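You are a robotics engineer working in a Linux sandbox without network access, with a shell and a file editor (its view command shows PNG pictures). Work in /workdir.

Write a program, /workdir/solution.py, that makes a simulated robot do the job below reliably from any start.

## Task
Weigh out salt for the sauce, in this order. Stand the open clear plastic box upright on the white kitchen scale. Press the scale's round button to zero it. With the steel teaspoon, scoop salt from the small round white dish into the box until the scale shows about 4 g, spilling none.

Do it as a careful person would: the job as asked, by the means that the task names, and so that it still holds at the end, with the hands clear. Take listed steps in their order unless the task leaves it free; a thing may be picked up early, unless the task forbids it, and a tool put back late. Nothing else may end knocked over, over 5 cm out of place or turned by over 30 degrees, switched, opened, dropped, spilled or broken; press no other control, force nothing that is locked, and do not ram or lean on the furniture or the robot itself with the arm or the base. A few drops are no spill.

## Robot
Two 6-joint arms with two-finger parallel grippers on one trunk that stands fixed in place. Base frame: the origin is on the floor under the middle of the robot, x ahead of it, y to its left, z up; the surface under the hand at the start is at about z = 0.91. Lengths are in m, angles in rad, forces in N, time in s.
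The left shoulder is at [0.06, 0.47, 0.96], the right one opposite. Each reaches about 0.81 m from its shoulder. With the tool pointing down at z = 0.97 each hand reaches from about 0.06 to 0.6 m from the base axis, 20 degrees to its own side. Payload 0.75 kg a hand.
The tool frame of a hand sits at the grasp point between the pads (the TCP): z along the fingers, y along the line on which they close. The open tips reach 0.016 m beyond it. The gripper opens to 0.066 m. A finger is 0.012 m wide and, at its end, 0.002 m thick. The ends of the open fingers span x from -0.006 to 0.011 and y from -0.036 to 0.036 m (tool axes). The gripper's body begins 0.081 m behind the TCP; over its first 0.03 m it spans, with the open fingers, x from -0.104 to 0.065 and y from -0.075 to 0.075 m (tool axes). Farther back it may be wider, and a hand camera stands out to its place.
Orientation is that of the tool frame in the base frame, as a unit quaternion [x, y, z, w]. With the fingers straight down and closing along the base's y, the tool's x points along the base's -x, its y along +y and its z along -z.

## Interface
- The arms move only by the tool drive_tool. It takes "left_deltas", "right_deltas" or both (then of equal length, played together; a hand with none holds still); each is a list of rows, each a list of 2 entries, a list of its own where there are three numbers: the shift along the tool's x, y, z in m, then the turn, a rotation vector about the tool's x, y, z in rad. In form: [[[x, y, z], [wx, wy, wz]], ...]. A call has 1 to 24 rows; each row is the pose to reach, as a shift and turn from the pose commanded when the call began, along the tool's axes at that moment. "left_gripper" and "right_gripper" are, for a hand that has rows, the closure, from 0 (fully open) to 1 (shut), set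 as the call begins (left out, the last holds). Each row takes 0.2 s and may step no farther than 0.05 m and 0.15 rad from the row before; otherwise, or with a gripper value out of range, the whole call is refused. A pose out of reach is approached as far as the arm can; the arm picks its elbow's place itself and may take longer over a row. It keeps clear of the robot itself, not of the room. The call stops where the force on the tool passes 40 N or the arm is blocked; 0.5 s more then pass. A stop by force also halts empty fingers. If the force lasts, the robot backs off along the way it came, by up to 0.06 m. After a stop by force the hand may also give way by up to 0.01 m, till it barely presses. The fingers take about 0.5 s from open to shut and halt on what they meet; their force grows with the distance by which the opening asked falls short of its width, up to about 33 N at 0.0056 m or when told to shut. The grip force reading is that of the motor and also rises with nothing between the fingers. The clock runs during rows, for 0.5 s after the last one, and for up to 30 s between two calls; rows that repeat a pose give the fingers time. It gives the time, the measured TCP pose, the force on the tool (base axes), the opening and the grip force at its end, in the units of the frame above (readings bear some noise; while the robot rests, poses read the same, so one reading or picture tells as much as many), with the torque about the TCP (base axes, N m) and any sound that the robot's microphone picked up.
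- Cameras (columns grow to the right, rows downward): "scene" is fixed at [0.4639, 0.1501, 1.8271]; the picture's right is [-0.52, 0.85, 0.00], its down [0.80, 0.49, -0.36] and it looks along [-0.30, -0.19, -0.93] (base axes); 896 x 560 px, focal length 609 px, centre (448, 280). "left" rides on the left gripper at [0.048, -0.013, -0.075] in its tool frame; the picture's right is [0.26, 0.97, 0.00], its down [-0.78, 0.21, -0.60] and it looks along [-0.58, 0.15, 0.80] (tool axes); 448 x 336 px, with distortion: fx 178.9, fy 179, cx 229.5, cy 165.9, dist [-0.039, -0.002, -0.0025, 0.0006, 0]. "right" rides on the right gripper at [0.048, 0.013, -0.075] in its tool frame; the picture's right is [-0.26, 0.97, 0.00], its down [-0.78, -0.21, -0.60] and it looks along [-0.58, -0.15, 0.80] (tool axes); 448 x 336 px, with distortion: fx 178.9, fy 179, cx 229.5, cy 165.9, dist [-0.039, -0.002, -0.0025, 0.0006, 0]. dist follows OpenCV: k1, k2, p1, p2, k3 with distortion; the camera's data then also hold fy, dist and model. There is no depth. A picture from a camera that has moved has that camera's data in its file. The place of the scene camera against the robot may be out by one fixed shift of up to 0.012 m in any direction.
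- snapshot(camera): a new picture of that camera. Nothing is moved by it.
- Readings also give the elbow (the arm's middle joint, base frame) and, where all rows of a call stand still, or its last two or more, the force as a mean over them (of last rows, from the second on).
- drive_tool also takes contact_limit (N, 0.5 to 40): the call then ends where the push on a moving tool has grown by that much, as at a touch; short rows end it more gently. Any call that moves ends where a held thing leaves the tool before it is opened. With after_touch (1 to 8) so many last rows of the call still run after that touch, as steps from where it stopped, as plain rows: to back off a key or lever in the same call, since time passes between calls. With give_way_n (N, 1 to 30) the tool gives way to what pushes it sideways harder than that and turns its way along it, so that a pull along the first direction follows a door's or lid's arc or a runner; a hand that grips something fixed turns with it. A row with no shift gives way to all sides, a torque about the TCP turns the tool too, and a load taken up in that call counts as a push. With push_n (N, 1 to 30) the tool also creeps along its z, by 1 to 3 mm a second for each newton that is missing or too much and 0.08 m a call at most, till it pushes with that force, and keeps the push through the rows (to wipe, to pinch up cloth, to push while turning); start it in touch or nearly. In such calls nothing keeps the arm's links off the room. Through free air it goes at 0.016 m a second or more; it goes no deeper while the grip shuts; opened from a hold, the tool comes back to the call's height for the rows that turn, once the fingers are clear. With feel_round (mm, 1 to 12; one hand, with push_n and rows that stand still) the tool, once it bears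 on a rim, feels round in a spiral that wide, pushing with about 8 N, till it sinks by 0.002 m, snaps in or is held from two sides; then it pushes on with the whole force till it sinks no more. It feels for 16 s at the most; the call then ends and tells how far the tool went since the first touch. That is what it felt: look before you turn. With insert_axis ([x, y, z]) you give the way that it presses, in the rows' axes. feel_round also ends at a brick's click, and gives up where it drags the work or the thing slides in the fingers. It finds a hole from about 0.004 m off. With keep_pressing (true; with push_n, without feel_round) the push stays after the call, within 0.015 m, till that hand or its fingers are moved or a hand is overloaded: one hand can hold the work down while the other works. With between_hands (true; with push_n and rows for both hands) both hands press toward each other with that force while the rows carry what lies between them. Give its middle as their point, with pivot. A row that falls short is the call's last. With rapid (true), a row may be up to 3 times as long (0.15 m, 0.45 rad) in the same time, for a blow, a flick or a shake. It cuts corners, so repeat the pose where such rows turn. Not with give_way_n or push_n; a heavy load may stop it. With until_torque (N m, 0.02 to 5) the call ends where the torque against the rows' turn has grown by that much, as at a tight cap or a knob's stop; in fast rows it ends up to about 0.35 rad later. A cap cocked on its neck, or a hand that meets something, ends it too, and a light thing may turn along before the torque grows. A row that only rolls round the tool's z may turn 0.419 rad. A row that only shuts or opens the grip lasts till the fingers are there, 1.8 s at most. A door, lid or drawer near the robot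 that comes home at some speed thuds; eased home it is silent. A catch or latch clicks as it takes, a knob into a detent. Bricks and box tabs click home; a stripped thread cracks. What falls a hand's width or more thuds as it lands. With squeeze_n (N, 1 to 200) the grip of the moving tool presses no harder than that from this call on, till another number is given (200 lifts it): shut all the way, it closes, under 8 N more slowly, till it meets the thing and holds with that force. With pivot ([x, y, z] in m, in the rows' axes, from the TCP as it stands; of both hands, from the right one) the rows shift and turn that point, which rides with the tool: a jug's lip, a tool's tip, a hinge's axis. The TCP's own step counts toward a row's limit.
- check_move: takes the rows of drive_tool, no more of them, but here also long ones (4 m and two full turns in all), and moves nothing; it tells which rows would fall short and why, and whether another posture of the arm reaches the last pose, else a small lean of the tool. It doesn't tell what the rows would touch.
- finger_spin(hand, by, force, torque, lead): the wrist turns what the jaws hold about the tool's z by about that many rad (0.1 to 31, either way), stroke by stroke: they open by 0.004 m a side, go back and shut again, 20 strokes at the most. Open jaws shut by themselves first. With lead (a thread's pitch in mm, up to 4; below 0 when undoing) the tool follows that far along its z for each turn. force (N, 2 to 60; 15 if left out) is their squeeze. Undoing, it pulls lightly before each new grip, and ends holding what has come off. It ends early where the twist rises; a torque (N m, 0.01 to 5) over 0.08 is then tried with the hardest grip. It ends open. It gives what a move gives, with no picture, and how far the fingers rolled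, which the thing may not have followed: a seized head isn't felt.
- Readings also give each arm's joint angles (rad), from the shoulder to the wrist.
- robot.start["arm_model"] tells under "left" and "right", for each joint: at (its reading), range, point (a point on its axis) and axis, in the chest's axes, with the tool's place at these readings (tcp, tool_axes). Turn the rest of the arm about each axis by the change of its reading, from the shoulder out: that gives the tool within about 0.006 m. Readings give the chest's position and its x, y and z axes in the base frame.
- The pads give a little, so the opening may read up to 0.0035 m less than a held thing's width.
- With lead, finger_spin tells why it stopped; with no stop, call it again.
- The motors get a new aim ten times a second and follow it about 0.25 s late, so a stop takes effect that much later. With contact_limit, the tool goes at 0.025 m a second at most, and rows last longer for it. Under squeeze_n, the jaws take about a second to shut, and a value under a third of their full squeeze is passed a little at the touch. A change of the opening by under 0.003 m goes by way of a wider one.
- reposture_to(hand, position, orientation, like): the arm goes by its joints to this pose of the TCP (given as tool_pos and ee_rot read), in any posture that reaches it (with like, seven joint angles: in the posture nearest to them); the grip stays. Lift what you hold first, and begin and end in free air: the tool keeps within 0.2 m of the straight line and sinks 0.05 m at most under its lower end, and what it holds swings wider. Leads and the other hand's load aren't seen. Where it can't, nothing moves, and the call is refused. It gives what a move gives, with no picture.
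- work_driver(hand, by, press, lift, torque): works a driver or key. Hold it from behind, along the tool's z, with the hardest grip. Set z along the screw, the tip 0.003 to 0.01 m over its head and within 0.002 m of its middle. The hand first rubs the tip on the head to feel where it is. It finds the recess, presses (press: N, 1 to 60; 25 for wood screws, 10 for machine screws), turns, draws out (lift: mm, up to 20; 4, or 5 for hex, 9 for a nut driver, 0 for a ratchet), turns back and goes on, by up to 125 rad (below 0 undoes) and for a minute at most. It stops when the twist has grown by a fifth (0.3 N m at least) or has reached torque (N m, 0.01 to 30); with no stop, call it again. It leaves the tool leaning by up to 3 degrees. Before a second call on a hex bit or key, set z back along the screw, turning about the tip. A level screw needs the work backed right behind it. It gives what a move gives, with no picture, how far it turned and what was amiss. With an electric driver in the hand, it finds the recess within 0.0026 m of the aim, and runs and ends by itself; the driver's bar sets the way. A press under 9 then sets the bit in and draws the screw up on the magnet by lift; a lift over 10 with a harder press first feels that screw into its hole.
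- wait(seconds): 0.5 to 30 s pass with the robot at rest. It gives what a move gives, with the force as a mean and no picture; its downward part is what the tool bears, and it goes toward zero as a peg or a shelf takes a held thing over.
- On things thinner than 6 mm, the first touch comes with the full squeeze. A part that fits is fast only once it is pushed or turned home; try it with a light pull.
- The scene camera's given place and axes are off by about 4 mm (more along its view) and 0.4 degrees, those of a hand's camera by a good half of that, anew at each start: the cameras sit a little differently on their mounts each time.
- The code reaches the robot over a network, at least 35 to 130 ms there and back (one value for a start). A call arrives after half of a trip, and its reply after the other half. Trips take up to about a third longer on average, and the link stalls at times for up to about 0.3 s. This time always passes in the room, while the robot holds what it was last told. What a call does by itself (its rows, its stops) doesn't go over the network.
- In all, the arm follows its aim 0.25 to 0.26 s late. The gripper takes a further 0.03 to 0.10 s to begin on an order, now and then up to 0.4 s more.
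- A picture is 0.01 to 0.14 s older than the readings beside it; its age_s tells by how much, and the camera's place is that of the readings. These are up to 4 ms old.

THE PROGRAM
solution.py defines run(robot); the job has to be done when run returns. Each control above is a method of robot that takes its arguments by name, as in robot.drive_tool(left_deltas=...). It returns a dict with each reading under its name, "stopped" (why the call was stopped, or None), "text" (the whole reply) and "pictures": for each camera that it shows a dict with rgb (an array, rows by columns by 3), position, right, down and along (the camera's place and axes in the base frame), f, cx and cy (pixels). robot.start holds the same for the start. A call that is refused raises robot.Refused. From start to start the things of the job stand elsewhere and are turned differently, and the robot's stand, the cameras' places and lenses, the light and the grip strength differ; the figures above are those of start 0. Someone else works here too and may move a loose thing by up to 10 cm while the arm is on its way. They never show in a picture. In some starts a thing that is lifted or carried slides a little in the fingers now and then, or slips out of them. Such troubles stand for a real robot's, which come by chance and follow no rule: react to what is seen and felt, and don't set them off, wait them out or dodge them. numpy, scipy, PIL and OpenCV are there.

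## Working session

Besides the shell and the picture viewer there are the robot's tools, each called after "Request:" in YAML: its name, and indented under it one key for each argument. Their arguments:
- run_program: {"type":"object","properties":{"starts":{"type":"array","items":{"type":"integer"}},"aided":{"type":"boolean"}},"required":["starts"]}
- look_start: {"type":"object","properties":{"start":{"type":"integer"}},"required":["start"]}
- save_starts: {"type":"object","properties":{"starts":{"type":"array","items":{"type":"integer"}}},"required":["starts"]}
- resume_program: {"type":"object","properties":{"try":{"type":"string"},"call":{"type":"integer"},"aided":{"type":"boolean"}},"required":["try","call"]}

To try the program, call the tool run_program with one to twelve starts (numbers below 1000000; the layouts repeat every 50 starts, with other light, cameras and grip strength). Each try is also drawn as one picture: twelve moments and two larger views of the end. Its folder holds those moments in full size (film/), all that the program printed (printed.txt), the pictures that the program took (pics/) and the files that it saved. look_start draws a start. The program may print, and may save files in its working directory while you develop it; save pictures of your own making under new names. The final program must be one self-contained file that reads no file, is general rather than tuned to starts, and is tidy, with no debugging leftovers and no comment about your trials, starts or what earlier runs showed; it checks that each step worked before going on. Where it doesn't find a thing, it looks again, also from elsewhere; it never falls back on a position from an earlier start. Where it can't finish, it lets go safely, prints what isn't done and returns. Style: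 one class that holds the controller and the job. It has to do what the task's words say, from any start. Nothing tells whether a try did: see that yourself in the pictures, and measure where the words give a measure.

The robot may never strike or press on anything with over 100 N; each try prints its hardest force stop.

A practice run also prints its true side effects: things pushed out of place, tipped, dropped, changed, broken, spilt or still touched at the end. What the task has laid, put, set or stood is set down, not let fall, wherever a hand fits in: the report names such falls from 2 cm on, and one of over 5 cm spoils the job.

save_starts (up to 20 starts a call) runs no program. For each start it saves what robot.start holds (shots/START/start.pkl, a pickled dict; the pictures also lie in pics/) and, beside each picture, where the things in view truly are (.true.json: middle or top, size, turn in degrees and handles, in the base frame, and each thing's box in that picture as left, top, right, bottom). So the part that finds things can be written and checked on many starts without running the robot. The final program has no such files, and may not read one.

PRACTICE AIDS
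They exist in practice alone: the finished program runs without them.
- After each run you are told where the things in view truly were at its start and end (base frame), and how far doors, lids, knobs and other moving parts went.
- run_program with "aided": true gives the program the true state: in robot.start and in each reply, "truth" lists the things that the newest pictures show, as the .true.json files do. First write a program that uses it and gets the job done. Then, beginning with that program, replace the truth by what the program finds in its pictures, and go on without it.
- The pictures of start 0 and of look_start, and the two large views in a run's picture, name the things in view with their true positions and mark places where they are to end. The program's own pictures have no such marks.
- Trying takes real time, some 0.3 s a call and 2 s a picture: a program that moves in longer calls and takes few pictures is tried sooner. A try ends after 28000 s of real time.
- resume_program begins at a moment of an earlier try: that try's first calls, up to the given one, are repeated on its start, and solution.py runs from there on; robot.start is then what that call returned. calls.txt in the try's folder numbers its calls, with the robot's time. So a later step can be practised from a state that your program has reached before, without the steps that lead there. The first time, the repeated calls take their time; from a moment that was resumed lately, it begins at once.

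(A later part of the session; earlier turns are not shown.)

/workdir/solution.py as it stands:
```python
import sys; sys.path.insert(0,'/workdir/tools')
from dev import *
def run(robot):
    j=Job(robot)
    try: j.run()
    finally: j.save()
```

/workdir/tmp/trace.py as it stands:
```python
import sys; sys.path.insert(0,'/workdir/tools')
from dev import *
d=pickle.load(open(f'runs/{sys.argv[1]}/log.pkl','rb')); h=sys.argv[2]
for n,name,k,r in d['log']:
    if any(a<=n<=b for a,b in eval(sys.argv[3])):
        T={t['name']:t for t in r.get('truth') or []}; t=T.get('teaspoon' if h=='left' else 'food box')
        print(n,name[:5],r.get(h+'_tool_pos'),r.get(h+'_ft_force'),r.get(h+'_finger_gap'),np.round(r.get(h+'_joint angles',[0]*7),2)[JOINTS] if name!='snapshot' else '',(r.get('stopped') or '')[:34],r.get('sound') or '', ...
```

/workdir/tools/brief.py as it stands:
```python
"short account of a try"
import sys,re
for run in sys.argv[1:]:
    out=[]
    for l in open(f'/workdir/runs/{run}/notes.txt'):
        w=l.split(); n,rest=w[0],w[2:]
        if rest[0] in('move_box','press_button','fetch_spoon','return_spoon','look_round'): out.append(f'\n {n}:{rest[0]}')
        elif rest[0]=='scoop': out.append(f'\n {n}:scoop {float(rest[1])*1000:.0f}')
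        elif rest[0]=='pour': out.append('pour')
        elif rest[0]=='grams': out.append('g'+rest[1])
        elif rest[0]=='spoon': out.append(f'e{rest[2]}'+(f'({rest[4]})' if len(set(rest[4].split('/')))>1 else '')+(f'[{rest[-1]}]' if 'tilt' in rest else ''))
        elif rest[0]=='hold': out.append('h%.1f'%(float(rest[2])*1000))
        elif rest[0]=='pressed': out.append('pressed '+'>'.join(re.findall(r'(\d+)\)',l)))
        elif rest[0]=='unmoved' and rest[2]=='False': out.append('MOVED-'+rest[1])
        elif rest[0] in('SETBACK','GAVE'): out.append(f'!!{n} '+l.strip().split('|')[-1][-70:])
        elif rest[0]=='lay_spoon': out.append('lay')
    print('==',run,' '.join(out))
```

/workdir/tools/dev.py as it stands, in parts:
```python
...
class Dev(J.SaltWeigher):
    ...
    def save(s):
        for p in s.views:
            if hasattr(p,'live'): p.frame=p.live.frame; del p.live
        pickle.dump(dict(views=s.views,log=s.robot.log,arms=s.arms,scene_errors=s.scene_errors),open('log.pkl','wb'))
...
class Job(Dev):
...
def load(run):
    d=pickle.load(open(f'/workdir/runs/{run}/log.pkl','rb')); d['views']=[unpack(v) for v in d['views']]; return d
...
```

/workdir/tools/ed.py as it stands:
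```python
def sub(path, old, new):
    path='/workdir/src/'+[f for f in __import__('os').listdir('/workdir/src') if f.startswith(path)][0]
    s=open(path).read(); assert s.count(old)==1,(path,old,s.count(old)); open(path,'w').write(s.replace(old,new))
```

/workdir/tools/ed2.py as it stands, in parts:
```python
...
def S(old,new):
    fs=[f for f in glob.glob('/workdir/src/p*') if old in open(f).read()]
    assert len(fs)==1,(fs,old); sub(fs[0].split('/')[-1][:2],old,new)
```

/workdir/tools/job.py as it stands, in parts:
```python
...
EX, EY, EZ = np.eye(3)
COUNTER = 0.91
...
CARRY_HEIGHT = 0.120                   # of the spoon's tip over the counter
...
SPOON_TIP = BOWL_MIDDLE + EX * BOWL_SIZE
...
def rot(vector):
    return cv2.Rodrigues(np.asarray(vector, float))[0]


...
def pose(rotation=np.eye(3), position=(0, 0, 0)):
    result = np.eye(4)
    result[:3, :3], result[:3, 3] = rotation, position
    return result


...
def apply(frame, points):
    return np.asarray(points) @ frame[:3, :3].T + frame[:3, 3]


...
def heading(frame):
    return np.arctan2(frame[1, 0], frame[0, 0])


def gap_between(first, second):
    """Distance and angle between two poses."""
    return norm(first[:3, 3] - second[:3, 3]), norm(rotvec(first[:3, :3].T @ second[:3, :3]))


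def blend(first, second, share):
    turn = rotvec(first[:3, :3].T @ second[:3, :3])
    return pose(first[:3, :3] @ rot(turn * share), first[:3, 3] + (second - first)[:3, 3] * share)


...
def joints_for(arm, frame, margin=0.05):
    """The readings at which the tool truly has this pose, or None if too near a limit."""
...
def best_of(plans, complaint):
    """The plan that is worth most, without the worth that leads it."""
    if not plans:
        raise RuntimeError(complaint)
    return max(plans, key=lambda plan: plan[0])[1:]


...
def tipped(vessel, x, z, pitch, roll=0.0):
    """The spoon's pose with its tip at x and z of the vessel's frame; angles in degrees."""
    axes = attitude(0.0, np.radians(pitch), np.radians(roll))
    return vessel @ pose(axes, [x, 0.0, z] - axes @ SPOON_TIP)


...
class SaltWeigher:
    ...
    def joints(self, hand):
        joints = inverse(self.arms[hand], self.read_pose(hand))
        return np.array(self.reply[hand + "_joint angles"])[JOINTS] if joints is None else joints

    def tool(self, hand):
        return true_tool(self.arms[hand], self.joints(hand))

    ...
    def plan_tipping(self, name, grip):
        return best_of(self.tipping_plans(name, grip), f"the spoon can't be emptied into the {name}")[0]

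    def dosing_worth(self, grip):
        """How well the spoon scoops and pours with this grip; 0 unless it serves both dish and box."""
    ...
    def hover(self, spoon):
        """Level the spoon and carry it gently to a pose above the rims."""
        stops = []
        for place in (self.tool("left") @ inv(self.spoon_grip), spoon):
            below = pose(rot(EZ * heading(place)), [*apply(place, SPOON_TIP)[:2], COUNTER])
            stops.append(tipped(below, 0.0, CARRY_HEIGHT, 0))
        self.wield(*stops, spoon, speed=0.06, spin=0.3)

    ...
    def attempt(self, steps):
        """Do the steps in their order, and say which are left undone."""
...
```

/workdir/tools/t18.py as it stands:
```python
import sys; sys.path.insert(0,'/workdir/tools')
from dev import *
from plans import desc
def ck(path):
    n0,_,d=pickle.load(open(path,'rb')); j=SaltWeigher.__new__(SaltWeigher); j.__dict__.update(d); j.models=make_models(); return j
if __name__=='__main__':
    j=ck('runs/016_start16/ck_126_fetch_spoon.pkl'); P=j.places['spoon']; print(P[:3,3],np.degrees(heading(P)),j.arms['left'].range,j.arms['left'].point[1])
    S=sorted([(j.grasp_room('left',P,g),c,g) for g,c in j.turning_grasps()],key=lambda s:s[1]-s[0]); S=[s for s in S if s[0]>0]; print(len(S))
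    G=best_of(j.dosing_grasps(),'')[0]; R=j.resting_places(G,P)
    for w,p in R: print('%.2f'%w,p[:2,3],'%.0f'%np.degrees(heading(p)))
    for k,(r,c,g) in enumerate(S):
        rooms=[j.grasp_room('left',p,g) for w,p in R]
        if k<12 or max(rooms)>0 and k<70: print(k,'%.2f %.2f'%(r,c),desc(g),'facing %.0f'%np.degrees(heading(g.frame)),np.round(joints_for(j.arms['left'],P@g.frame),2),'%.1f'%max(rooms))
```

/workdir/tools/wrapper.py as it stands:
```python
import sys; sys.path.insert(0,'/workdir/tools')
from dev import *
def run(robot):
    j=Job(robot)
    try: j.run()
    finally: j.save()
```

```bash
cd /workdir; cat tools/dev.py; python3 tmp/trace.py 028_start87 left "[(160,200)]"; sed -n 100,127p runs/028_start87/notes.txt | cut -c1-250
```

```text
"""development helpers: logging proxy, checkpoints"""
import pickle, numpy as np, copy, os
import job as J
from job import *
class Proxy:
    def __init__(s,robot,n0=0):
        s._r=robot; s.start=robot.start; s.Refused=robot.Refused; s.n=n0; s.log=[]; s.truth={}; s._t(robot.start)
    def _t(s,r):
        for t in r.get('truth') or []: s.truth[t['name']]=t
    def __getattr__(s,name):
        f=getattr(s._r,name)
        def g(**k):
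            s.n+=1; r=f(**k); s._t(r)
            s.log.append((s.n,name,{a:b for a,b in k.items() if 'deltas' not in a},{a:b for a,b in r.items() if a not in('pictures','text')}))
            return r
        return g
def pack(v):
    v=copy.copy(v); v.rgb=v.rgb.astype(np.uint8); v.free=(v.free>0.5)
    for k in list(vars(v)):
        if k not in('rgb','free') and isinstance(getattr(v,k),np.ndarray) and getattr(v,k).size>5000: delattr(v,k)
    return v
def unpack(v):
    v=copy.copy(v); v.rgb=v.rgb.astype(np.float32); v.free=v.free.astype(np.float32); return v
class Dev(J.SaltWeigher):
    def __init__(s,robot,ck=None):
        if ck is None:
            super().__init__(Proxy(robot))
        else:
            n,truth,d=pickle.load(open(ck,'rb')); s.__dict__.update(d); s.robot=Proxy(robot,n); s.robot.truth={**truth,**s.robot.truth}
        s.views=[]; s.tag=''
    def look(s,camera):
        v=super().look(camera); p=pack(v); p.tag=s.tag; p.n=s.robot.n; p.truth=copy.deepcopy(s.robot.truth)
        p.tools={h:s.tool(h) for h in HANDS}; p.gaps={h:s.opening(h) for h in HANDS}; s.views.append(p)
        if not s.calibrated: p.live=v
        return v
    def ck(s,name):
        pickle.dump((s.robot.n,s.robot.truth,{k:v for k,v in s.__dict__.items() if k not in('robot','views')}),open(f'ck_{name}.pkl','wb')); print('ck',name,s.robot.n)
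    def save(s):
        for p in s.views:
            if hasattr(p,'live'): p.frame=p.live.frame; del p.live
        pickle.dump(dict(views=s.views,log=s.robot.log,arms=s.arms,scene_errors=s.scene_errors),open('log.pkl','wb'))
    def T(s,name):
        t=s.robot.truth[name]; return pose(attitude(np.radians(t.get('yaw',0))),[*t['centre'][:2],COUNTER])
def note(*a):
    with open('notes.txt','a') as f: print(*a,file=f)
TRUE={'box':'food box','scale':'kitchen scale','dish':'salt dish','spoon':'teaspoon'}
class Job(Dev):
    "the real job, with tags, notes and checkpoints"
    count=0
    def say(s,*a): note('%4d %5.0fs'%(s.robot.n,s.reply['t']),*a)
    def fits(s,name,views,around,reach,*a):
        fits=super().fits(name,views,around,reach,*a); fit=fits[0]; t=s.robot.truth.get(TRUE[name])
        s.say('    fit',name,np.max(reach),'score %.2f seen %.2f'%(fit.score,fit.seen),np.round(fit.frame[:3,3],4),'%.0f'%np.degrees(heading(fit.frame)),t and (t['centre'],t.get('yaw'),t.get('tilt'))); return fits
    def unmoved(s,name,*cams):
        ok=super().unmoved(name,*cams); s.say('  unmoved',name,ok,'view',len(s.views)); return ok
    def read_display(s):
        g=super().read_display(); s.say('  grams',g); return g
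    def check_hold(s,h):
        a=s.arms[h]; t=s.robot.truth.get(TRUE[a.held.name]); (h=='right' or s.tag.startswith(('take','lay'))) and s.say('  hold',st(s,h)); super().check_hold(h)
    def check_spoon(s):
        try: super().check_spoon()
        finally:
            g=s.arms['left'].held
            if g: s.say('  spoon end %.1f gap %.1f/%.1f'%((s.end-g.end)*1000,s.opening('left')*1000,g.width*1000),inhand(s))
    def handle_end(s):
        s.end=super().handle_end(); return s.end
    def press_flat(s,*a):
        t0=s.robot.truth.get('teaspoon'); super().press_flat(*a); t1=s.robot.truth.get('teaspoon'); s.say('  pressed',t0 and tr0(t0),t1 and tr0(t1))
    def keep_trying(s,*a):
        try: return super().keep_trying(*a)
        except Exception:
            import traceback; s.say('GAVE UP',traceback.format_exc(limit=-3).strip().replace('\n',' | ')[-400:]); raise
    def get_clear(s):
        import traceback; s.say('SETBACK',traceback.format_exc(limit=-3).strip().replace('\n',' | ')[-330:]); super().get_clear()
def _wrap(name,ck):
    f=getattr(J.SaltWeigher,name)
    def g(s,*a,**k):
        old=s.tag; s.tag=name+(' '+a[0] if a and isinstance(a[0],str) else '')
        if ck:
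            s.count+=1; pickle.dump((s.robot.n,s.robot.truth,{k:v for k,v in s.__dict__.items() if k not in('robot','views')}),open(f'ck_{s.robot.n}_{name}.pkl','wb'))
        s.say(s.tag,*[x for x in a if isinstance(x,float)],'view',len(s.views))
        try: return f(s,*a,**k)
        finally: s.tag=old
    setattr(Job,name,g)
for _n in ('move_box','press_button','fetch_spoon','add_salt','return_spoon'): _wrap(_n,True)
for _n in ('survey','find','take','set_down','scoop','pour','put_salt_back','look_round','lay_spoon','clear_hands'): _wrap(_n,False)
def load(run):
    d=pickle.load(open(f'/workdir/runs/{run}/log.pkl','rb')); d['views']=[unpack(v) for v in d['views']]; return d
def section(v,origin,ex,ey,xr,yr,step=0.00025,tick=0.01,gamma=0.7):
    "metric picture of a plane; ex to the right, ey up"
    x=np.arange(xr[0],xr[1],step); y=np.arange(yr[1],yr[0],-step)
    P=np.asarray(origin)+x[None,:,None]*np.asarray(ex)+y[:,None,None]*np.asarray(ey)
    im=cv2.remap(v.rgb,project(v,P).astype(np.float32),None,cv2.INTER_CUBIC)
    im=(255*(im.clip(0,255)/255)**gamma).astype(np.uint8)
    if tick:
        for a in np.arange(np.ceil(xr[0]/tick),xr[1]/tick):
            for b in np.arange(np.ceil(yr[0]/tick),yr[1]/tick):
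                cv2.circle(im,(int(round((a*tick-xr[0])/step)),int(round((yr[1]-b*tick)/step))),2 if a==0 or b==0 else 1,(255,0,0) if a==0 or b==0 else (0,255,0),-1)
    return im
def tp(v,name):
    t=v.truth[name]; return pose(attitude(np.radians(t.get('yaw',0))),[*t['centre'][:2],COUNTER])
def truth_places(j):
    return dict(box=j.T('food box'),scale=j.T('kitchen scale')@pose(rot(EZ*np.pi/2)),dish=j.T('salt dish'),spoon=j.T('teaspoon'))
def tr(j,n):
    t=j.robot.truth[n]; return (t.get('centre'),t.get('yaw'),t.get('tilt'),t.get('foot_top_z'))
def st(j,h): return 'gap %.4f f %.0f F %s'%(j.opening(h),j.reply[h+'_grasp_force'],j.reply[h+'_ft_force'])

def tr0(t): return (t['centre'],t.get('yaw'),t.get('tilt'))
def inhand(j):
    t=j.robot.truth.get('teaspoon')
    if not t: return ''
    F=j.tool('left')@inv(j.spoon_grip); c=apply(inv(F),np.array(t['centre']))-[0,0,.007]
    return 'true c %s tilt %d/%.0f'%(np.round(c*1000),t['tilt'],np.degrees(np.arccos(min(1,F[2,2]))))
160 drive [0.5018, -0.01, 1.0308] [11.8, -6.9, 2.3] 0.0065 [ 0.61  0.64  1.07  1.08  0.9  -0.02]   ([0.518, -0.037, 1.02], -50.0, 60)
161 snaps None None None    ([0.518, -0.037, 1.02], -50.0, 60)
162 drive [0.5021, -0.0083, 1.0297] [-5.4, 3.0, -2.7] 0.0065 [ 0.6   0.64  1.11  1.19  0.9  -0.04]   ([0.518, -0.035, 1.02], -50.0, 66)
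163 snaps None None None    ([0.518, -0.035, 1.02], -50.0, 66)
164 drive [0.503, -0.0084, 1.0261] [8.3, -5.1, -0.4] 0.006 [ 0.58  0.66  1.17  1.38  0.9  -0.08]   ([0.517, -0.034, 1.02], -51.0, 77)
165 snaps None None None    ([0.517, -0.034, 1.019], -51.0, 77)
166 drive [0.4948, -0.0124, 1.0352] [20.5, -21.4, 4.6] 0.006 [ 0.84  0.53  1.09 -0.02  0.7   0.05]   ([0.517, -0.029, 1.018], -48.0, 8)
167 drive [0.493, -0.0129, 1.0388] [4.0, -6.4, 0.2] 0.006 [ 0.84  0.49  1.2  -0.    0.56  0.04]   ([0.516, -0.03, 1.024], -48.0, 4)
168 snaps None None None    ([0.516, -0.03, 1.024], -48.0, 4)
169 snaps None None None    ([0.516, -0.03, 1.024], -48.0, 4)
170 snaps None None None    ([0.516, -0.03, 1.024], -48.0, 4)
171 drive [0.508, 0.1588, 1.0379] [10.1, -5.1, 3.2] 0.006 [ 0.52  0.27  1.42  0.33  0.88 -0.55]   ([0.524, 0.141, 1.017], -55.0, 18)
172 snaps None None None    ([0.524, 0.141, 1.017], -55.0, 18)
173 drive [0.5157, 0.147, 1.0254] [1.9, -0.6, -1.0] 0.006 [ 0.57  0.45  1.1   0.14  1.21 -0.38]   ([0.528, 0.134, 1.0], -55.0, 32)
174 snaps None None None    ([0.528, 0.134, 1.0], -55.0, 32)
175 snaps None None None    ([0.528, 0.134, 1.0], -55.0, 32)
176 snaps None None None    ([0.528, 0.134, 1.0], -55.0, 32)
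177 snaps None None None    ([0.528, 0.134, 1.0], -55.0, 32)
178 drive [0.5184, 0.1391, 1.0129] [-9.7, 5.9, -4.9] 0.006 [ 0.6   0.63  0.8   0.06  1.49 -0.31]   ([0.528, 0.13, 0.985], -55.0, 42)
179 drive [0.5185, 0.139, 1.0115] [4.8, -3.9, 2.9] 0.006 [ 0.6   0.64  0.8   0.06  1.5  -0.31]   ([0.528, 0.13, 0.983], -56.0, 42)
180 drive [0.5172, 0.1384, 0.9749] [3.2, -1.3, -1.7] 0.0064 [ 0.5   0.31  1.71  0.98  0.44 -1.19]   ([0.535, 0.119, 0.961], -56.0, 4)
181 snaps None None None    ([0.535, 0.119, 0.961], -56.0, 4)
182 drive [0.5077, 0.1497, 0.9781] [1.0, 1.3, -1.5] 0.0064 [ 0.49  0.27  1.74  0.88  0.47 -1.1 ]   ([0.525, 0.131, 0.963], -56.0, 6)
183 snaps None None None    ([0.525, 0.131, 0.963], -56.0, 6)
184 drive [0.4933, -0.0125, 1.0387] [2.3, -1.6, -0.8] 0.0056 [ 0.84  0.49  1.18 -0.01  0.57  0.04]   ([0.51, -0.023, 1.02], -49.0, 12)
185 snaps None None None    ([0.51, -0.023, 1.02], -49.0, 12)
186 snaps None None None    ([0.51, -0.023, 1.02], -49.0, 12)
187 snaps None None None    ([0.51, -0.023, 1.02], -49.0, 12)
188 drive [0.4378, 0.2086, 0.9731] [4.7, -5.9, 0.6] 0.0056 [ 0.87  0.08  2.07 -1.26  0.68  1.82]   ([0.459, 0.215, 0.955], -1.0, 12)
189 drive [0.4381, 0.2088, 0.9459] [-0.4, -3.1, -2.1] 0.0056 [ 0.87  0.14  2.1  -1.36  0.66  1.94]   ([0.459, 0.216, 0.928], -1.0, 12)
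190 drive [0.4372, 0.2095, 0.9447] [1.1, 0.3, -2.2] 0.0056 [ 0.87  0.14  2.1  -1.35  0.66  1.94]   ([0.458, 0.217, 0.927], -1.0, 11)
191 drive [0.4378, 0.2091, 0.9317] [1.3, -5.6, -1.3] 0.0056 [ 0.87  0.17  2.12 -1.42  0.65  2.02]   ([0.459, 0.217, 0.917], -1.0, 1)
192 drive [0.4382, 0.2088, 0.9316] [4.3, -3.6, -0.9] 0.0056 [ 0.87  0.17  2.12 -1.43  0.65  2.03]   ([0.459, 0.216, 0.917], -1.0, 1)
193 drive [0.4376, 0.2094, 0.931] [1.4, -2.7, -1.5] 0.0295 [ 0.87  0.17  2.12 -1.42  0.65  2.03]   ([0.459, 0.216, 0.917], -1.0, 0)
194 drive [0.4377, 0.2086, 0.9968] [1.4, -0.2, -1.0] 0.0295 [ 0.87  0.04  2.04 -1.19  0.7   1.73]   ([0.459, 0.216, 0.917], -1.0, 0)
195 drive [0.2592, 0.5139, 1.1713] [-5.0, -0.8, -6.6] 0.0295 [-0.22 -0.45  1.63  0.    1.94 -0.17]   ([0.459, 0.216, 0.917], -1.0, 0)
196 drive [0.2597, 0.514, 1.1713] [-4.7, -0.9, -6.1] 0.0295 [-0.22 -0.45  1.63  0.    1.94 -0.17]   ([0.459, 0.216, 0.917], -1.0, 0)
197 snaps None None None    ([0.459, 0.216, 0.917], -1.0, 0)
198 drive [0.2597, 0.5141, 1.1712] [-3.7, -1.6, -4.5] 0.0295 [-0.22 -0.45  1.63  0.    1.94 -0.17]   ([0.459, 0.216, 0.917], -1.0, 0)
199 snaps None None None    ([0.459, 0.216, 0.917], -1.0, 0)
200 snaps None None None    ([0.459, 0.216, 0.917], -1.0, 0)
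 165   318s   grams 3
 167   325s add_salt view 66
 167   325s put_salt_back view 66
 168   325s     fit box 0.002 score 0.70 seen 0.62 [ 0.5672 -0.0861  0.928 ] 90 ([0.569, -0.083, 0.958], -90.0, 0)
 168   325s     fit box 0.1 score 0.64 seen 0.77 [ 0.5638 -0.1759  0.928 ] 87 ([0.569, -0.083, 0.958], -90.0, 0)
 168   325s   unmoved box True view 67
 169   325s     fit scale 0.012 score 0.80 seen 0.78 [ 0.5472 -0.082   0.91  ] -0 ([0.55, -0.08, 0.919], -90.0, 0)
 169   325s   grams 3
 170   325s     fit scale 0.012 score 0.80 seen 0.78 [ 0.5472 -0.0818  0.91  ] -0 ([0.55, -0.08, 0.919], -90.0, 0)
 170   325s   grams 3
 170   325s scoop 0.012 view 69
 172   330s   spoon end -7.5 gap 6.0/6.4 true c [ 2.  4. -2.] tilt 18/14
 176   333s     fit dish 0.002 score 0.71 seen 0.85 [0.5592 0.0822 0.91  ] -1 ([0.562, 0.083, 0.933], -83.0, 0)
 176   333s     fit dish 0.1 score 0.71 seen 0.85 [0.5592 0.0822 0.91  ] -1 ([0.562, 0.083, 0.933], -83.0, 0)
 176   333s   unmoved dish True view 73
 177   333s   spoon end -5.7 gap 6.0/6.4 true c [ 1.  3. -1.] tilt 32/30
 181   343s   spoon end -2.7 gap 6.4/6.4 true c [-6.  3. -4.] tilt 4/3
 183   347s   spoon end -1.8 gap 6.4/6.4 true c [-6.  4. -4.] tilt 6/1
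 183   347s pour view 76
 185   353s     fit box 0.002 score 0.72 seen 0.63 [ 0.5673 -0.0864  0.928 ] 90 ([0.569, -0.083, 0.958], -90.0, 0)
 185   353s     fit box 0.1 score 0.72 seen 0.63 [ 0.5673 -0.0864  0.928 ] 90 ([0.569, -0.083, 0.958], -90.0, 0)
 185   353s   unmoved box True view 77
 186   353s     fit scale 0.012 score 0.80 seen 0.78 [ 0.5473 -0.082   0.91  ] -0 ([0.55, -0.08, 0.919], -90.0, 0)
 186   353s   grams 3
 187   353s   spoon end 11.7 gap 5.6/6.4 true c [-1.  3. -1.] tilt 12/23
 187   353s SETBACK n() |     ~~~~~~~~~~~~~~~~^^ |   File "/workdir/tools/dev.py", line 61, in check_spoon |     try: super().check_spoon() |          ~~~~~~~~~~~~~~~~~~~^^ |   File "/workdir/tools/job.py", line 1298, in check_spoon |     raise Runti
 187   353s add_salt view 79
 187   353s put_salt_back view 79
```

```bash
cd /workdir; cat > tmp/q1.py <<'E'
import sys; sys.path.insert(0,'/workdir/tools')
from t18 import *
j=ck('runs/028_start87/ck_187_add_salt.pkl')
h=j.arms['left'].held
print('grip',np.round(j.spoon_grip,3)); print('held',np.round(h.frame,3), h.width,h.end)
print(gap_between(j.spoon_grip,h.frame))
print(j.joints('left'), j.tool('left'))
sp=j.tool('left')@inv(j.spoon_grip); print('spoon',np.round(sp,3))
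print(j.dosing_worth(j.spoon_grip))
poses=j.plan_tipping('dish',j.spoon_grip)
for place in (sp,poses[0]):
    below = pose(rot(EZ * heading(place)), [*apply(place, SPOON_TIP)[:2], COUNTER])
    for hh in (0.12,0.11,0.1):
        s=tipped(below,0,hh,0)
        print(hh,joints_for(j.arms['left'],s@j.spoon_grip,margin=-9))
print([joints_for(j.arms['left'],s@j.spoon_grip,margin=-9) for s in poses])
E
python3 tmp/q1.py
```

```text
grip [[-0.293  0.     0.956 -0.027]
 [ 0.     1.     0.     0.   ]
 [-0.956  0.    -0.293  0.014]
 [ 0.     0.     0.     1.   ]]
held [[-0.602  0.     0.799 -0.035]
 [ 0.     1.     0.     0.   ]
 [-0.799  0.    -0.602  0.018]
 [ 0.     0.     0.     1.   ]] 0.0064 0.023999999999999997
(np.float64(0.00844689159351456), np.float64(0.3488839285714286))
[ 0.84065344  0.49347419  1.18393159 -0.00727746  0.57168569  0.039698  ] [[-0.42469011  0.74366326  0.51633638  0.49386412]
 [ 0.47458482  0.6685517  -0.57254509 -0.00901044]
 [-0.77097831  0.00189117 -0.63685859  1.037025  ]
 [ 0.          0.          0.          1.        ]]
spoon [[ 0.618  0.744  0.255  0.507]
 [-0.686  0.669 -0.286 -0.024]
 [-0.383  0.002  0.924  1.014]
 [ 0.     0.     0.     1.   ]]
3.175849810917604
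0.12 [ 0.84014546  0.40299492  1.58003879  3.08276185  0.11403695 -3.04802048]
0.11 [ 0.84016719  0.41687145  1.5940619   3.09103354  0.14190636 -3.05635993]
0.1 [ 0.84018893  0.43154555  1.60695135  3.0966346   0.16944939 -3.0620274 ]
0.12 [ 0.36185876  0.27280702  1.78544222  1.66515209  0.71543706 -1.93307978]
0.11 [ 0.36188732  0.28870176  1.79927602  1.69851707  0.71911733 -1.97760153]
0.1 [ 0.36191587  0.30544581  1.81202679  1.73119046  0.72373338 -2.02136026]
[array([ 0.361953  ,  0.32845219,  1.82698359,  1.7724731 ,  0.73105863,
       -2.07694167]), array([ 0.39660792,  0.30657137,  1.70446802,  1.27293912,  0.63456344,
       -1.58345551]), array([ 0.40452089,  0.35777171,  1.5171479 ,  0.90545514,  0.78631821,
       -0.96427836]), array([ 0.41869232,  0.44323725,  1.30513841,  0.70077368,  0.98510242,
       -0.48478171]), array([ 0.40733392,  0.45290025,  1.29980451,  0.73774017,  1.00405912,
       -0.41510523]), array([ 0.39811529,  0.46008994,  1.29793723,  0.76947929,  1.01732358,
       -0.35792197]), array([ 0.39093771,  0.46524256,  1.29814732,  0.79544428,  1.02629678,
       -0.31277137]), array([ 0.38396205,  0.46984221,  1.29987113,  0.82189298,  1.03383806,
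       -0.2681655 ]), array([ 0.37721193,  0.47387515,  1.30309644,  0.84880315,  1.03997709,
       -0.22411665]), array([ 0.37071022,  0.47733225,  1.30780056,  0.87615439,  1.04474957,
       -0.18063465]), array([ 0.36296598,  0.4808372 ,  1.31570948,  0.91093532,  1.04885624,
       -0.12708889]), array([ 0.35428924,  0.48384697,  1.32806122,  0.95349735,  1.05117681,
       -0.06402117]), array([0.34149899, 0.48601609, 1.35508287, 1.02630601, 1.04916553,
       0.03826389])]
```

```bash
cd /workdir; python3 tmp/trace.py 028_start37 left "[(228,262)]" | grep -v snaps; python3 tmp/trace.py 028_start137 left "[(119,126),(222,262)]" | grep -v snaps
```

```text
228 drive [0.5193, 0.1362, 1.0104] [3.8, -3.6, 0.8] 0.0057 [ 0.62  0.73  0.63  0.04  1.63 -0.29]   ([0.524, 0.134, 0.987], -55.0, 45)
229 drive [0.517, 0.1355, 0.9776] [1.3, 1.1, -1.0] 0.0057 [ 0.52  0.32  1.65  0.74  0.49 -0.95]   ([0.531, 0.122, 0.963], -56.0, 4)
231 drive [0.5112, 0.1426, 0.9803] [8.5, -4.0, 2.1] 0.0057 [ 0.52  0.3   1.64  0.63  0.55 -0.85]   ([0.524, 0.13, 0.965], -56.0, 7)
233 drive [0.4877, -0.0247, 1.0417] [-5.4, 6.9, -4.3] 0.0057 [ 0.91  0.61  0.92 -0.21  0.88  0.33]   ([0.505, -0.032, 1.023], -40.0, 10)
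237 drive [0.4883, -0.0253, 1.0437] [-1.2, 0.7, -1.0] 0.0057 [ 0.91  0.62  0.87 -0.2   0.93  0.33]   ([0.506, -0.033, 1.025], -39.0, 11)
238 drive [0.4907, -0.0267, 1.0363] [14.3, -17.0, 7.6] 0.0057 [ 0.9   0.71  0.71 -0.16  1.08  0.29]   ([0.507, -0.033, 1.016], -39.0, 16)
239 drive [0.4944, -0.0237, 1.0363] [14.6, -14.7, 8.1] 0.0057 [0.82 0.74 0.65 0.11 1.13 0.28]   ([0.507, -0.033, 1.017], -42.0, 23)
240 drive [0.496, -0.0235, 1.0306] [17.4, -15.6, 8.0] 0.0057 [0.75 0.77 0.64 0.37 1.15 0.31]   ([0.505, -0.036, 1.013], -45.0, 37)
242 drive [0.4969, -0.022, 1.0278] [-12.6, 11.2, -10.2] 0.0057 [0.72 0.74 0.72 0.47 1.09 0.3 ]   ([0.505, -0.036, 1.011], -45.0, 41)
244 drive [0.4922, -0.0254, 1.0322] [15.3, -16.7, 8.1] 0.0057 [0.82 0.74 0.67 0.11 1.12 0.28] stopped in row 9 (left hand): the   ([0.504, -0.035, 1.013], -42.0, 23)
245 drive [0.4914, -0.0253, 1.0399] [-22.8, 24.3, -11.6] 0.0057 [0.84 0.7  0.7  0.06 1.09 0.28] stopped in row 3 (left hand): the   ([0.505, -0.035, 1.021], -42.0, 19)
246 drive [0.5238, 0.1508, 1.0066] [3.6, -1.5, 6.5] 0.0057 [ 0.46  0.34  1.45  0.58  0.81 -0.91]   ([0.532, 0.141, 0.99], -64.0, 13)
247 drive [0.5237, 0.1517, 1.0056] [3.4, -1.1, -1.9] 0.0057 [ 0.46  0.34  1.45  0.57  0.81 -0.9 ]   ([0.532, 0.142, 0.989], -64.0, 13)
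250 drive [0.5232, 0.1297, 1.0097] [16.0, -17.1, 0.8] 0.0053 [ 0.81  0.37  1.45 -0.78  0.79 -0.51]   ([0.541, 0.138, 0.994], -47.0, 74)
251 drive [0.5283, 0.1343, 1.0191] [21.9, -19.6, 6.4] 0.0053 [ 0.7   0.51  1.05 -0.24  1.19 -0.62]   ([0.538, 0.139, 0.999], -55.0, 52)
252 drive [0.524, 0.152, 1.0046] [5.0, -4.2, 0.2] 0.0053 [ 0.46  0.35  1.46  0.58  0.81 -0.91]   ([0.53, 0.145, 0.988], -64.0, 15)
256 drive [0.5238, 0.1521, 1.0049] [4.4, -1.6, -1.0] 0.0053 [ 0.46  0.34  1.46  0.58  0.81 -0.91]   ([0.53, 0.145, 0.988], -64.0, 15)
258 drive [0.4532, 0.2186, 0.9848] [12.1, -12.3, -0.8] 0.0053 [ 0.79  0.09  1.91 -0.86  0.75  1.23]   ([0.466, 0.226, 0.966], -3.0, 16)
259 drive [0.4381, 0.2082, 0.9736] [1.4, -4.2, -1.0] 0.0053 [ 0.87  0.08  2.07 -1.26  0.68  1.81]   ([0.455, 0.215, 0.957], -1.0, 4)
260 drive [0.4381, 0.2077, 0.9468] [6.8, -7.4, -0.4] 0.0053 [ 0.87  0.14  2.1  -1.36  0.66  1.95]   ([0.455, 0.215, 0.93], -1.0, 4)
261 drive [0.4379, 0.2081, 0.9464] [3.1, -3.4, -1.5] 0.0053 [ 0.87  0.13  2.1  -1.37  0.66  1.94]   ([0.455, 0.215, 0.93], -1.0, 4)
262 drive [0.4371, 0.2083, 0.9453] [1.6, -0.4, -4.1] 0.0053 [ 0.87  0.13  2.1  -1.35  0.66  1.93]   ([0.454, 0.216, 0.929], -1.0, 4)
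119 drive [0.4371, 0.2106, 0.9785] [5.0, -5.4, 0.2] 0.0063 [ 0.87  0.07  2.06 -1.23  0.7   1.77]   ([0.475, 0.218, 0.966], 0.0, 1)
121 drive [0.4368, 0.211, 0.9784] [2.4, -2.7, -0.2] 0.0063 [ 0.87  0.07  2.06 -1.23  0.7   1.77]   ([0.475, 0.218, 0.966], 0.0, 1)
124 drive [0.4809, 0.1907, 1.0404] [12.8, -7.6, 3.2] 0.0 [ 0.62  0.18  1.49 -0.11  0.98  0.11] stopped in row 21 (left hand): the  ([0.479, 0.211, 0.917], -23.0, 18)
125 drive [0.4806, 0.1912, 1.0399] [10.7, -7.2, 2.5] 0.0201 [ 0.62  0.18  1.5  -0.11  0.98  0.12]   ([0.479, 0.211, 0.917], -23.0, 18)
222 drive [0.5156, 0.1422, 0.9811] [6.0, -4.6, 1.7] 0.0061 [ 0.54  0.35  1.5   0.39  0.71 -0.61]   ([0.532, 0.124, 0.968], -56.0, 2)
224 drive [0.4889, -0.0262, 1.0362] [1.2, -1.4, 0.0] 0.0061 [ 0.9   0.7   0.72 -0.17  1.07  0.29]   ([0.511, -0.039, 1.021], -39.0, 2)
228 drive [0.4883, -0.0271, 1.0406] [-3.3, 2.5, -2.6] 0.0061 [ 0.9   0.7   0.71 -0.16  1.08  0.29]   ([0.511, -0.04, 1.026], -39.0, 2)
229 drive [0.4895, -0.0274, 1.0285] [-0.4, -1.3, -2.8] 0.0061 [ 0.9   0.83  0.49 -0.13  1.27  0.26]   ([0.511, -0.039, 1.012], -40.0, 6)
230 drive [0.4932, -0.024, 1.0301] [-15.1, 18.0, -9.2] 0.0061 [0.81 0.86 0.42 0.13 1.32 0.28]   ([0.512, -0.038, 1.013], -39.0, 16)
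231 drive [0.4975, -0.0238, 1.0079] [28.4, -24.0, 6.0] 0.0061 [0.74 0.9  0.44 0.38 1.31 0.33]   ([0.513, -0.039, 0.992], -38.0, 30)
233 drive [0.4893, -0.026, 1.0348] [-21.9, 26.1, -10.9] 0.0058 [ 0.89  0.82  0.48 -0.11  1.28  0.26] stopped in row 15 (left hand): the  ([0.507, -0.035, 1.018], -40.0, 8)
234 drive [0.5271, 0.1535, 1.0022] [-4.8, 2.2, -3.6] 0.0058 [ 0.47  0.38  1.38  0.49  0.89 -0.82]   ([0.538, 0.137, 0.988], -64.0, 2)
237 drive [0.5254, 0.1322, 1.0014] [15.9, -17.5, 0.9] 0.0058 [ 0.83  0.42  1.4  -0.82  0.89 -0.46]   ([0.545, 0.131, 0.982], -61.0, 66)
238 drive [0.5274, 0.1337, 1.0115] [22.3, -21.0, 6.2] 0.0057 [ 0.72  0.56  0.97 -0.28  1.29 -0.59]   ([0.539, 0.133, 0.989], -61.0, 45)
239 drive [0.5259, 0.1523, 1.001] [0.2, -1.8, -2.4] 0.0057 [ 0.47  0.38  1.38  0.48  0.88 -0.81]   ([0.535, 0.14, 0.985], -64.0, 7)
243 drive [0.515, 0.1498, 1.0307] [-7.5, 5.4, -6.2] 0.0057 [ 0.56  0.45  1.08  0.14  1.24 -0.37]   ([0.523, 0.142, 1.011], -55.0, 22)
245 drive [0.5205, 0.1388, 1.0264] [-24.0, 16.8, -11.2] 0.0057 [ 0.6   0.68  0.66  0.05  1.6  -0.3 ]   ([0.527, 0.135, 1.005], -55.0, 33)
250 drive [0.5205, 0.1383, 1.0591] [-17.6, 12.0, -10.8] 0.0057 [ 0.6   0.78  0.38  0.06  1.78 -0.29]   ([0.527, 0.134, 1.037], -55.0, 32)
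254 drive [0.5207, 0.1386, 1.0605] [-9.1, 6.8, -5.4] 0.0057 [ 0.6   0.78  0.37  0.06  1.78 -0.29]   ([0.527, 0.134, 1.039], -55.0, 32)
255 drive [0.5136, 0.1178, 1.0646] [-13.6, 9.8, -9.9] 0.0057 [ 0.66  0.52  0.87 -0.01  1.35  0.05]   ([0.525, 0.113, 1.044], -38.0, 22)
257 drive [0.4805, 0.0913, 1.0544] [4.3, -6.6, 2.9] 0.0057 [ 0.87  0.4   1.16 -0.43  1.12  0.84]   ([0.499, 0.093, 1.035], -9.0, 10)
261 drive [0.4495, 0.2261, 0.9675] [2.8, -1.3, 6.1] 0.0057 [ 0.35  0.12  1.91  0.77  0.77 -1.28]   ([0.457, 0.211, 0.953], -69.0, 4)
262 drive [0.4496, 0.2262, 0.9664] [-0.6, 0.8, -4.1] 0.0057 [ 0.35  0.12  1.91  0.76  0.77 -1.28]   ([0.457, 0.212, 0.952], -69.0, 4)
```

```bash
cd /workdir; python3 - <<'E'
import sys; sys.path.insert(0,'/workdir/tools')
from dev import *
d=pickle.load(open('runs/028_start187/log.pkl','rb'))
last=None
for n,name,k,r in d['log']:
    T={t['name']:t for t in r.get('truth') or []}
    t=T.get('food box')
    if t:
        cur=(t['centre'],t.get('yaw'),t.get('tilt'))
        if cur!=last: print(n,name,list(k)[:3],cur)
        last=cur
E
grep -n "view" runs/028_start187/notes.txt | grep -v unmoved | head -30
```

```text
1 drive_tool [] ([0.618, -0.26, 0.94], 172.0, 0)
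45 drive_tool ['right_gripper'] ([0.677, -0.242, 0.94], 174.0, 0)
46 drive_tool [] ([0.681, -0.24, 0.94], 174.0, 0)
78 drive_tool ['right_gripper'] ([0.676, -0.247, 0.948], 164.0, 6)
79 drive_tool [] ([0.676, -0.246, 0.991], 163.0, 10)
80 drive_tool [] ([0.573, -0.088, 1.011], -102.0, 10)
82 snapshot ['camera'] ([0.573, -0.088, 1.012], -102.0, 10)
83 drive_tool [] ([0.572, -0.087, 0.973], -102.0, 10)
84 drive_tool [] ([0.573, -0.086, 0.977], -101.0, 10)
85 drive_tool [] ([0.573, -0.086, 0.976], -102.0, 10)
86 drive_tool [] ([0.573, -0.083, 0.968], -101.0, 10)
87 drive_tool [] ([0.573, -0.083, 0.968], -100.0, 9)
88 drive_tool ['right_gripper'] ([0.571, -0.08, 0.958], -99.0, 0)
1:   0     0s survey view 0
7:  34    98s move_box view 13
8:  34    98s find scale view 13
10:  39   116s find box view 16
12:  44   124s take right view 19
17:  49   131s move_box view 21
18:  49   131s find scale view 21
20:  54   138s find box view 24
26:  66   161s take right view 31
36:  82   185s set_down right view 35
37:  89   197s find box view 35
41:  96   210s press_button view 39
50: 110   230s add_salt view 43
51: 110   230s put_salt_back view 43
59: 113   230s find dish view 46
61: 119   245s fetch_spoon view 49
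62: 119   245s find spoon view 49
64: 124   253s take left view 52
71: 145   288s add_salt view 55
72: 145   288s put_salt_back view 55
80: 149   293s scoop 0.015 view 58
88: 165   320s pour view 65
115: 194   360s add_salt view 78
116: 194   360s put_salt_back view 78
124: 197   360s scoop 0.012 view 81
132: 209   381s pour view 88
145: 223   405s add_salt view 94
146: 223   405s put_salt_back view 94
157: 232   426s scoop 0.013000000000000001 view 99
165: 245   448s pour view 106
```

```bash
cd /workdir; cp -r src tmp/src_028; python3 - <<'E'
import sys; sys.path.insert(0,'/workdir/tools')
from ed2 import S
S('''        """Level the spoon and carry it gently to a pose above the rims."""
        stops = []
        for place in (self.tool("left") @ inv(self.spoon_grip), spoon):
            below = pose(rot(EZ * heading(place)), [*apply(place, SPOON_TIP)[:2], COUNTER])
            stops.append(tipped(below, 0.0, CARRY_HEIGHT, 0))
''','''        """Level the spoon as far as the arm can and carry it gently to a pose above the rims."""
        stops, arm = [], self.arms["left"]
        for place in (self.tool("left") @ inv(self.spoon_grip), spoon):
            below = pose(rot(EZ * heading(place)), [*apply(place, SPOON_TIP)[:2], COUNTER])
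            levels = [tipped(below, 0.0, CARRY_HEIGHT, pitch) for pitch in range(0, 25, 3)]
            stops += [level for level in levels if joints_for(arm, level @ self.spoon_grip) is not None][:1]
''')
S('''            if not self.dosing_worth(self.spoon_grip):
                self.spoon_ready, self.spoon_grip = False, blend(self.spoon_grip, held.frame, 0.5)
            poses = self.plan_tipping("dish", self.spoon_grip)
            self.hover(poses[0])
''','''            try:
                poses = self.plan_tipping("dish", self.spoon_grip)
                self.hover(poses[0])
            except RuntimeError:            # a grip nearer to the one that was planned reaches better
                self.spoon_ready, self.spoon_grip = False, blend(self.spoon_grip, held.frame, 0.5)
                raise
''')
E
tools/build.sh; cp tools/wrapper.py solution.py; cat tools/ed2.py; cat tools/build.sh; cat runs/028_start87/calls.txt | sed -n 180,190p
```

```text
import glob
from ed import sub
def S(old,new):
    fs=[f for f in glob.glob('/workdir/src/p*') if old in open(f).read()]
    assert len(fs)==1,(fs,old); sub(fs[0].split('/')[-1][:2],old,new)
#!/bin/bash
cd /workdir; cat src/p*.py > tools/job.py
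180 342.6 s drive_tool
181 342.7 s snapshot
182 347.4 s drive_tool
183 347.6 s snapshot
184 353.4 s drive_tool
185 353.6 s snapshot
186 354.0 s snapshot
187 354.6 s snapshot
188 368.8 s drive_tool
189 370.5 s drive_tool
190 371.8 s drive_tool
```

```bash
cd /workdir; python3 - <<'E'
import sys; sys.path.insert(0,'/workdir/tools')
from ed2 import S
S('''            levels = [tipped(below, 0.0, CARRY_HEIGHT, pitch) for pitch in range(0, 25, 3)]
            stops += [level for level in levels if joints_for(arm, level @ self.spoon_grip) is not None][:1]
''','''            levels = [(-pitch, tipped(below, 0.0, CARRY_HEIGHT, pitch)) for pitch in range(0, 25, 3)]
            reached = [pair for pair in levels if joints_for(arm, pair[1] @ self.spoon_grip, 0.0) is not None]
            stops += best_of(reached, "the spoon can't be carried level")
''')
E
tools/build.sh
cat > solution.py <<'E'
import sys; sys.path.insert(0,'/workdir/tools')
from dev import *
def run(robot):
    j=Job(robot,ck='/workdir/runs/028_start87/ck_187_add_salt.pkl')
    j.spoon_grip=pickle.load(open('/workdir/runs/028_start87/ck_187_add_salt.pkl','rb'))[2]['spoon_grip']
    try:
        j.attempt([("weighing out the salt", j.add_salt, 24)])
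        j.attempt([("laying the spoon back", j.return_spoon, 8)])
        j.attempt([("clearing the hands", j.clear_hands, 3)])
        j.attempt([("leaving the right weight on the scale", j.confirm, 3)])
    finally: j.save()
E
```

```text
(no output)
```

Request:
resume_program:
  try: "028_start87"
  call: 187
  aided: true

```text
start 87: the program ran to its end; ended at 641 s after 152 calls; force stops 0; side effects: none; picture: runs/029_start87/film.png
truly, at the start (base frame, m): food box middle [0.618, -0.26, 0.94], turned 172.0 degrees; kitchen scale pan top [0.568, -0.08, 0.928], turned -90.0 degrees; kitchen scale tare button middle [0.464, -0.135, 0.929], slid to -0.0 (shut 0.0, open 0.002); teaspoon middle [0.475, 0.218, 0.917], turned 0.0 degrees; salt dish middle [0.562, 0.083, 0.933], turned -83.0 degrees; kitchen scale middle [0.55, -0.08, 0.919], turned -90.0 degrees
truly, at the end (base frame, m): food box middle [0.569, -0.083, 0.958], turned -90.0 degrees; kitchen scale pan top [0.568, -0.08, 0.928], turned -90.0 degrees; kitchen scale tare button middle [0.464, -0.135, 0.929], slid to -0.0 (shut 0.0, open 0.002); teaspoon middle [0.476, 0.216, 0.917], turned 0.0 degrees; salt dish middle [0.562, 0.083, 0.933], turned -83.0 degrees
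truly, parts that move: kitchen scale tare button slides from 0 (shut) to 2 (open) mm: -0 at the start, -0 to 1.5 on the way, -0 at the end; top sink unit drawer slides from 0 (shut) to 475 (open) mm: 0 at the start, 0 to 0 on the way, 0 at the end; second sink unit drawer slides from 0 (shut) to 475 (open) mm: 0 at the start, 0 to 0 on the way, 0 at the end
Trying again: the spoon isn't between the fingers
The scale shows 4 g.
```

```bash
cd /workdir; python3 tools/brief.py 029_start87; python3 tmp/trace.py 029_start87 left "[(187,240)]" | grep -v snaps
```

```text
== 029_start87 g3 g3 
 202:fetch_spoon lay h5.4 pressed 0>5 h6.6 h0.2 !!235  RuntimeError: the spoon isn't between the fingers 
 237:fetch_spoon pressed 18>5 h6.5 h6.5 g3 g3 
 265:scoop 12 e0.8[16/15] e5.0[28/32] e2.3[4/3] e2.3[1/0] pour g3 e4.1[1/2] g3 g3 g3 g3 g3 g3 g3 g3 g4 g4 g4 
 317:return_spoon lay h6.5 g4 g4
188 drive [0.5192, 0.1556, 0.9972] [-4.8, 0.6, -1.7] 0.0058 [ 0.36  0.33  1.83  1.77  0.73 -2.07]   ([0.533, 0.139, 0.99], -65.0, 8)
191 drive [0.5333, 0.1439, 1.0043] [2.9, -2.3, 4.4] 0.0058 [ 0.37  0.48  1.31  0.89  1.04 -0.15]   ([0.536, 0.128, 0.99], -56.0, 59)
192 drive [0.5308, 0.1444, 1.0158] [21.8, -9.4, 1.9] 0.0058 [ 0.41  0.41  1.35  0.75  0.94 -0.56]   ([0.536, 0.131, 0.998], -60.0, 33)
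193 drive [0.5208, 0.1557, 0.9992] [9.6, -3.5, -1.8] 0.0058 [ 0.36  0.33  1.83  1.77  0.73 -2.08]   ([0.535, 0.139, 0.992], -64.0, 8)
197 drive [0.5202, 0.1557, 0.9991] [5.3, -1.8, -1.5] 0.0058 [ 0.36  0.33  1.83  1.78  0.73 -2.08]   ([0.534, 0.139, 0.992], -64.0, 8)
198 drive [0.4766, 0.1429, 1.1229] [10.6, -9.6, 9.0] 0.0051 [ 0.67  0.35  0.93 -0.02  1.44  0.06]   ([0.481, 0.143, 1.1], -39.0, 47)
200 drive [0.503, 0.2065, 1.0992] [11.4, -3.9, 7.6] 0.0054 [ 0.38  0.23  1.25  0.43  1.22 -0.79]   ([0.507, 0.203, 1.079], -67.0, 37)
204 drive [0.4642, 0.1772, 1.0062] [12.0, -14.7, 0.2] 0.0054 [ 0.87  0.17  1.79 -0.97  0.8   1.43]   ([0.478, 0.184, 0.985], -1.0, 23)
205 drive [0.4556, 0.161, 0.9726] [-0.4, 1.4, -2.2] 0.0054 [ 0.91  0.22  1.88 -1.19  0.73  1.75]   ([0.471, 0.168, 0.953], -2.0, 19)
206 drive [0.455, 0.1605, 0.9475] [-2.2, 6.0, -1.9] 0.0054 [ 0.91  0.26  1.91 -1.27  0.7   1.85]   ([0.471, 0.168, 0.929], -2.0, 13)
207 drive [0.4551, 0.1615, 0.9444] [0.1, -1.2, -1.4] 0.0054 [ 0.91  0.27  1.91 -1.27  0.7   1.86]   ([0.471, 0.168, 0.927], -1.0, 11)
208 drive [0.4548, 0.1636, 0.9447] [0.4, 1.5, -1.3] 0.0054 [ 0.91  0.26  1.92 -1.27  0.7   1.86]   ([0.47, 0.171, 0.927], -1.0, 11)
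209 drive [0.4552, 0.1622, 0.9326] [-1.9, 1.6, -1.4] 0.0053 [ 0.91  0.29  1.93 -1.32  0.69  1.92]   ([0.471, 0.17, 0.917], -1.0, 1)
210 drive [0.4561, 0.1613, 0.9323] [5.4, -9.4, 2.2] 0.0053 [ 0.91  0.29  1.93 -1.34  0.69  1.94]   ([0.472, 0.169, 0.917], -1.0, 1)
211 drive [0.4558, 0.1614, 0.9319] [3.4, -4.8, 0.1] 0.0301 [ 0.91  0.29  1.93 -1.34  0.69  1.94]   ([0.472, 0.169, 0.917], -1.0, 0)
212 drive [0.4562, 0.1606, 0.9969] [4.0, -6.5, 0.3] 0.0301 [ 0.91  0.18  1.85 -1.14  0.74  1.67]   ([0.472, 0.169, 0.917], -1.0, 0)
213 drive [0.4624, 0.1901, 1.0368] [10.4, -6.9, 7.0] 0.0659 [ 0.61  0.31  1.24 -0.01  1.38  0.05]   ([0.472, 0.169, 0.917], -1.0, 0)
215 drive [0.496, 0.1814, 1.0387] [19.7, -10.0, 8.6] 0.0659 [0.52 0.57 0.82 0.18 1.68 1.98]   ([0.472, 0.169, 0.917], -1.0, 0)
218 drive [0.4334, 0.1619, 0.9874] [-1.3, 1.3, 1.3] 0.03 [ 0.96  0.16  1.91 -1.16  0.78  1.74]   ([0.472, 0.169, 0.917], -1.0, 0)
219 drive [0.4323, 0.1604, 0.9556] [-3.3, 7.0, -2.4] 0.03 [ 0.96  0.21  1.95 -1.24  0.74  1.85]   ([0.472, 0.169, 0.917], -1.0, 0)
220 drive [0.4331, 0.1598, 0.9542] [1.4, -1.5, -2.7] 0.03 [ 0.96  0.21  1.95 -1.24  0.74  1.85]   ([0.472, 0.169, 0.917], -1.0, 0)
221 drive [0.4331, 0.1599, 0.9545] [-0.1, 0.5, -2.1] 0.03 [ 0.96  0.21  1.95 -1.24  0.74  1.86]   ([0.472, 0.169, 0.917], -1.0, 0)
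222 drive [0.434, 0.1615, 0.9544] [1.3, -2.2, -2.2] 0.03 [ 0.96  0.21  1.95 -1.24  0.74  1.85]   ([0.472, 0.169, 0.917], -1.0, 0)
225 drive [0.4038, 0.1613, 0.9371] [-1.6, 2.1, -2.8] 0.0 [ 1.02  0.2   2.04 -1.3   0.77  1.98]   ([0.472, 0.169, 0.917], -1.0, 0)
226 drive [0.4042, 0.1614, 0.9376] [-2.4, 6.4, -3.4] 0.0 [ 1.02  0.2   2.04 -1.3   0.77  1.98]   ([0.472, 0.169, 0.917], -1.0, 0)
227 drive [0.4047, 0.1612, 0.9363] [1.9, -1.8, -1.7] 0.0 [ 1.02  0.2   2.04 -1.3   0.77  1.99]   ([0.472, 0.169, 0.917], -1.0, 0)
228 drive [0.4051, 0.1601, 0.9313] [-1.6, 0.8, -0.3] 0.0 [ 1.02  0.22  2.05 -1.34  0.76  2.02]   ([0.472, 0.168, 0.917], -1.0, 4)
229 drive [0.4043, 0.1618, 0.9438] [-2.4, 1.2, -1.3] 0.0 [ 1.02  0.18  2.04 -1.28  0.77  1.95]   ([0.472, 0.168, 0.917], -1.0, 5)
230 drive [0.4343, 0.1612, 0.9471] [-0.1, 1.1, -2.0] 0.0301 [ 0.96  0.23  1.96 -1.26  0.74  1.88]   ([0.472, 0.168, 0.917], -1.0, 5)
231 drive [0.4342, 0.1606, 0.9337] [2.7, -1.7, -1.6] 0.0301 [ 0.96  0.26  1.97 -1.31  0.72  1.94]   ([0.472, 0.168, 0.917], -1.0, 5)
232 drive [0.4339, 0.1594, 0.929] [0.7, -2.4, -1.7] 0.0299 [ 0.96  0.26  1.98 -1.34  0.71  1.96]   ([0.472, 0.168, 0.917], -1.0, 5)
233 drive [0.4344, 0.1603, 0.9294] [1.9, -0.1, 0.4] 0.0066 [ 0.96  0.26  1.98 -1.34  0.71  1.98]   ([0.473, 0.167, 0.918], -1.0, 4)
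235 drive [0.4343, 0.1602, 0.98] [3.0, -3.4, -2.8] 0.0002 [ 0.96  0.17  1.92 -1.18  0.76  1.76]   ([0.461, 0.165, 0.917], 0.0, 18)
236 drive [0.4343, 0.1603, 0.9802] [2.5, -1.7, -2.3] 0.0203 [ 0.96  0.17  1.92 -1.18  0.76  1.76]   ([0.461, 0.165, 0.917], 0.0, 18)
237 drive [0.4346, 0.1618, 1.0427] [0.2, -3.2, -0.8] 0.0203 [ 0.96  0.08  1.82 -1.03  0.85  1.53]   ([0.461, 0.165, 0.917], 0.0, 18)
238 drive [0.4421, 0.189, 1.037] [12.0, -9.2, 6.8] 0.0662 [ 0.64  0.25  1.33 -0.01  1.35  0.04]   ([0.461, 0.165, 0.917], 0.0, 18)
240 drive [0.4717, 0.1803, 1.0417] [-6.6, 3.4, -3.7] 0.0662 [ 0.62  0.55  0.84 -0.01  1.74 -0.97]   ([0.461, 0.165, 0.917], 0.0, 18)
```

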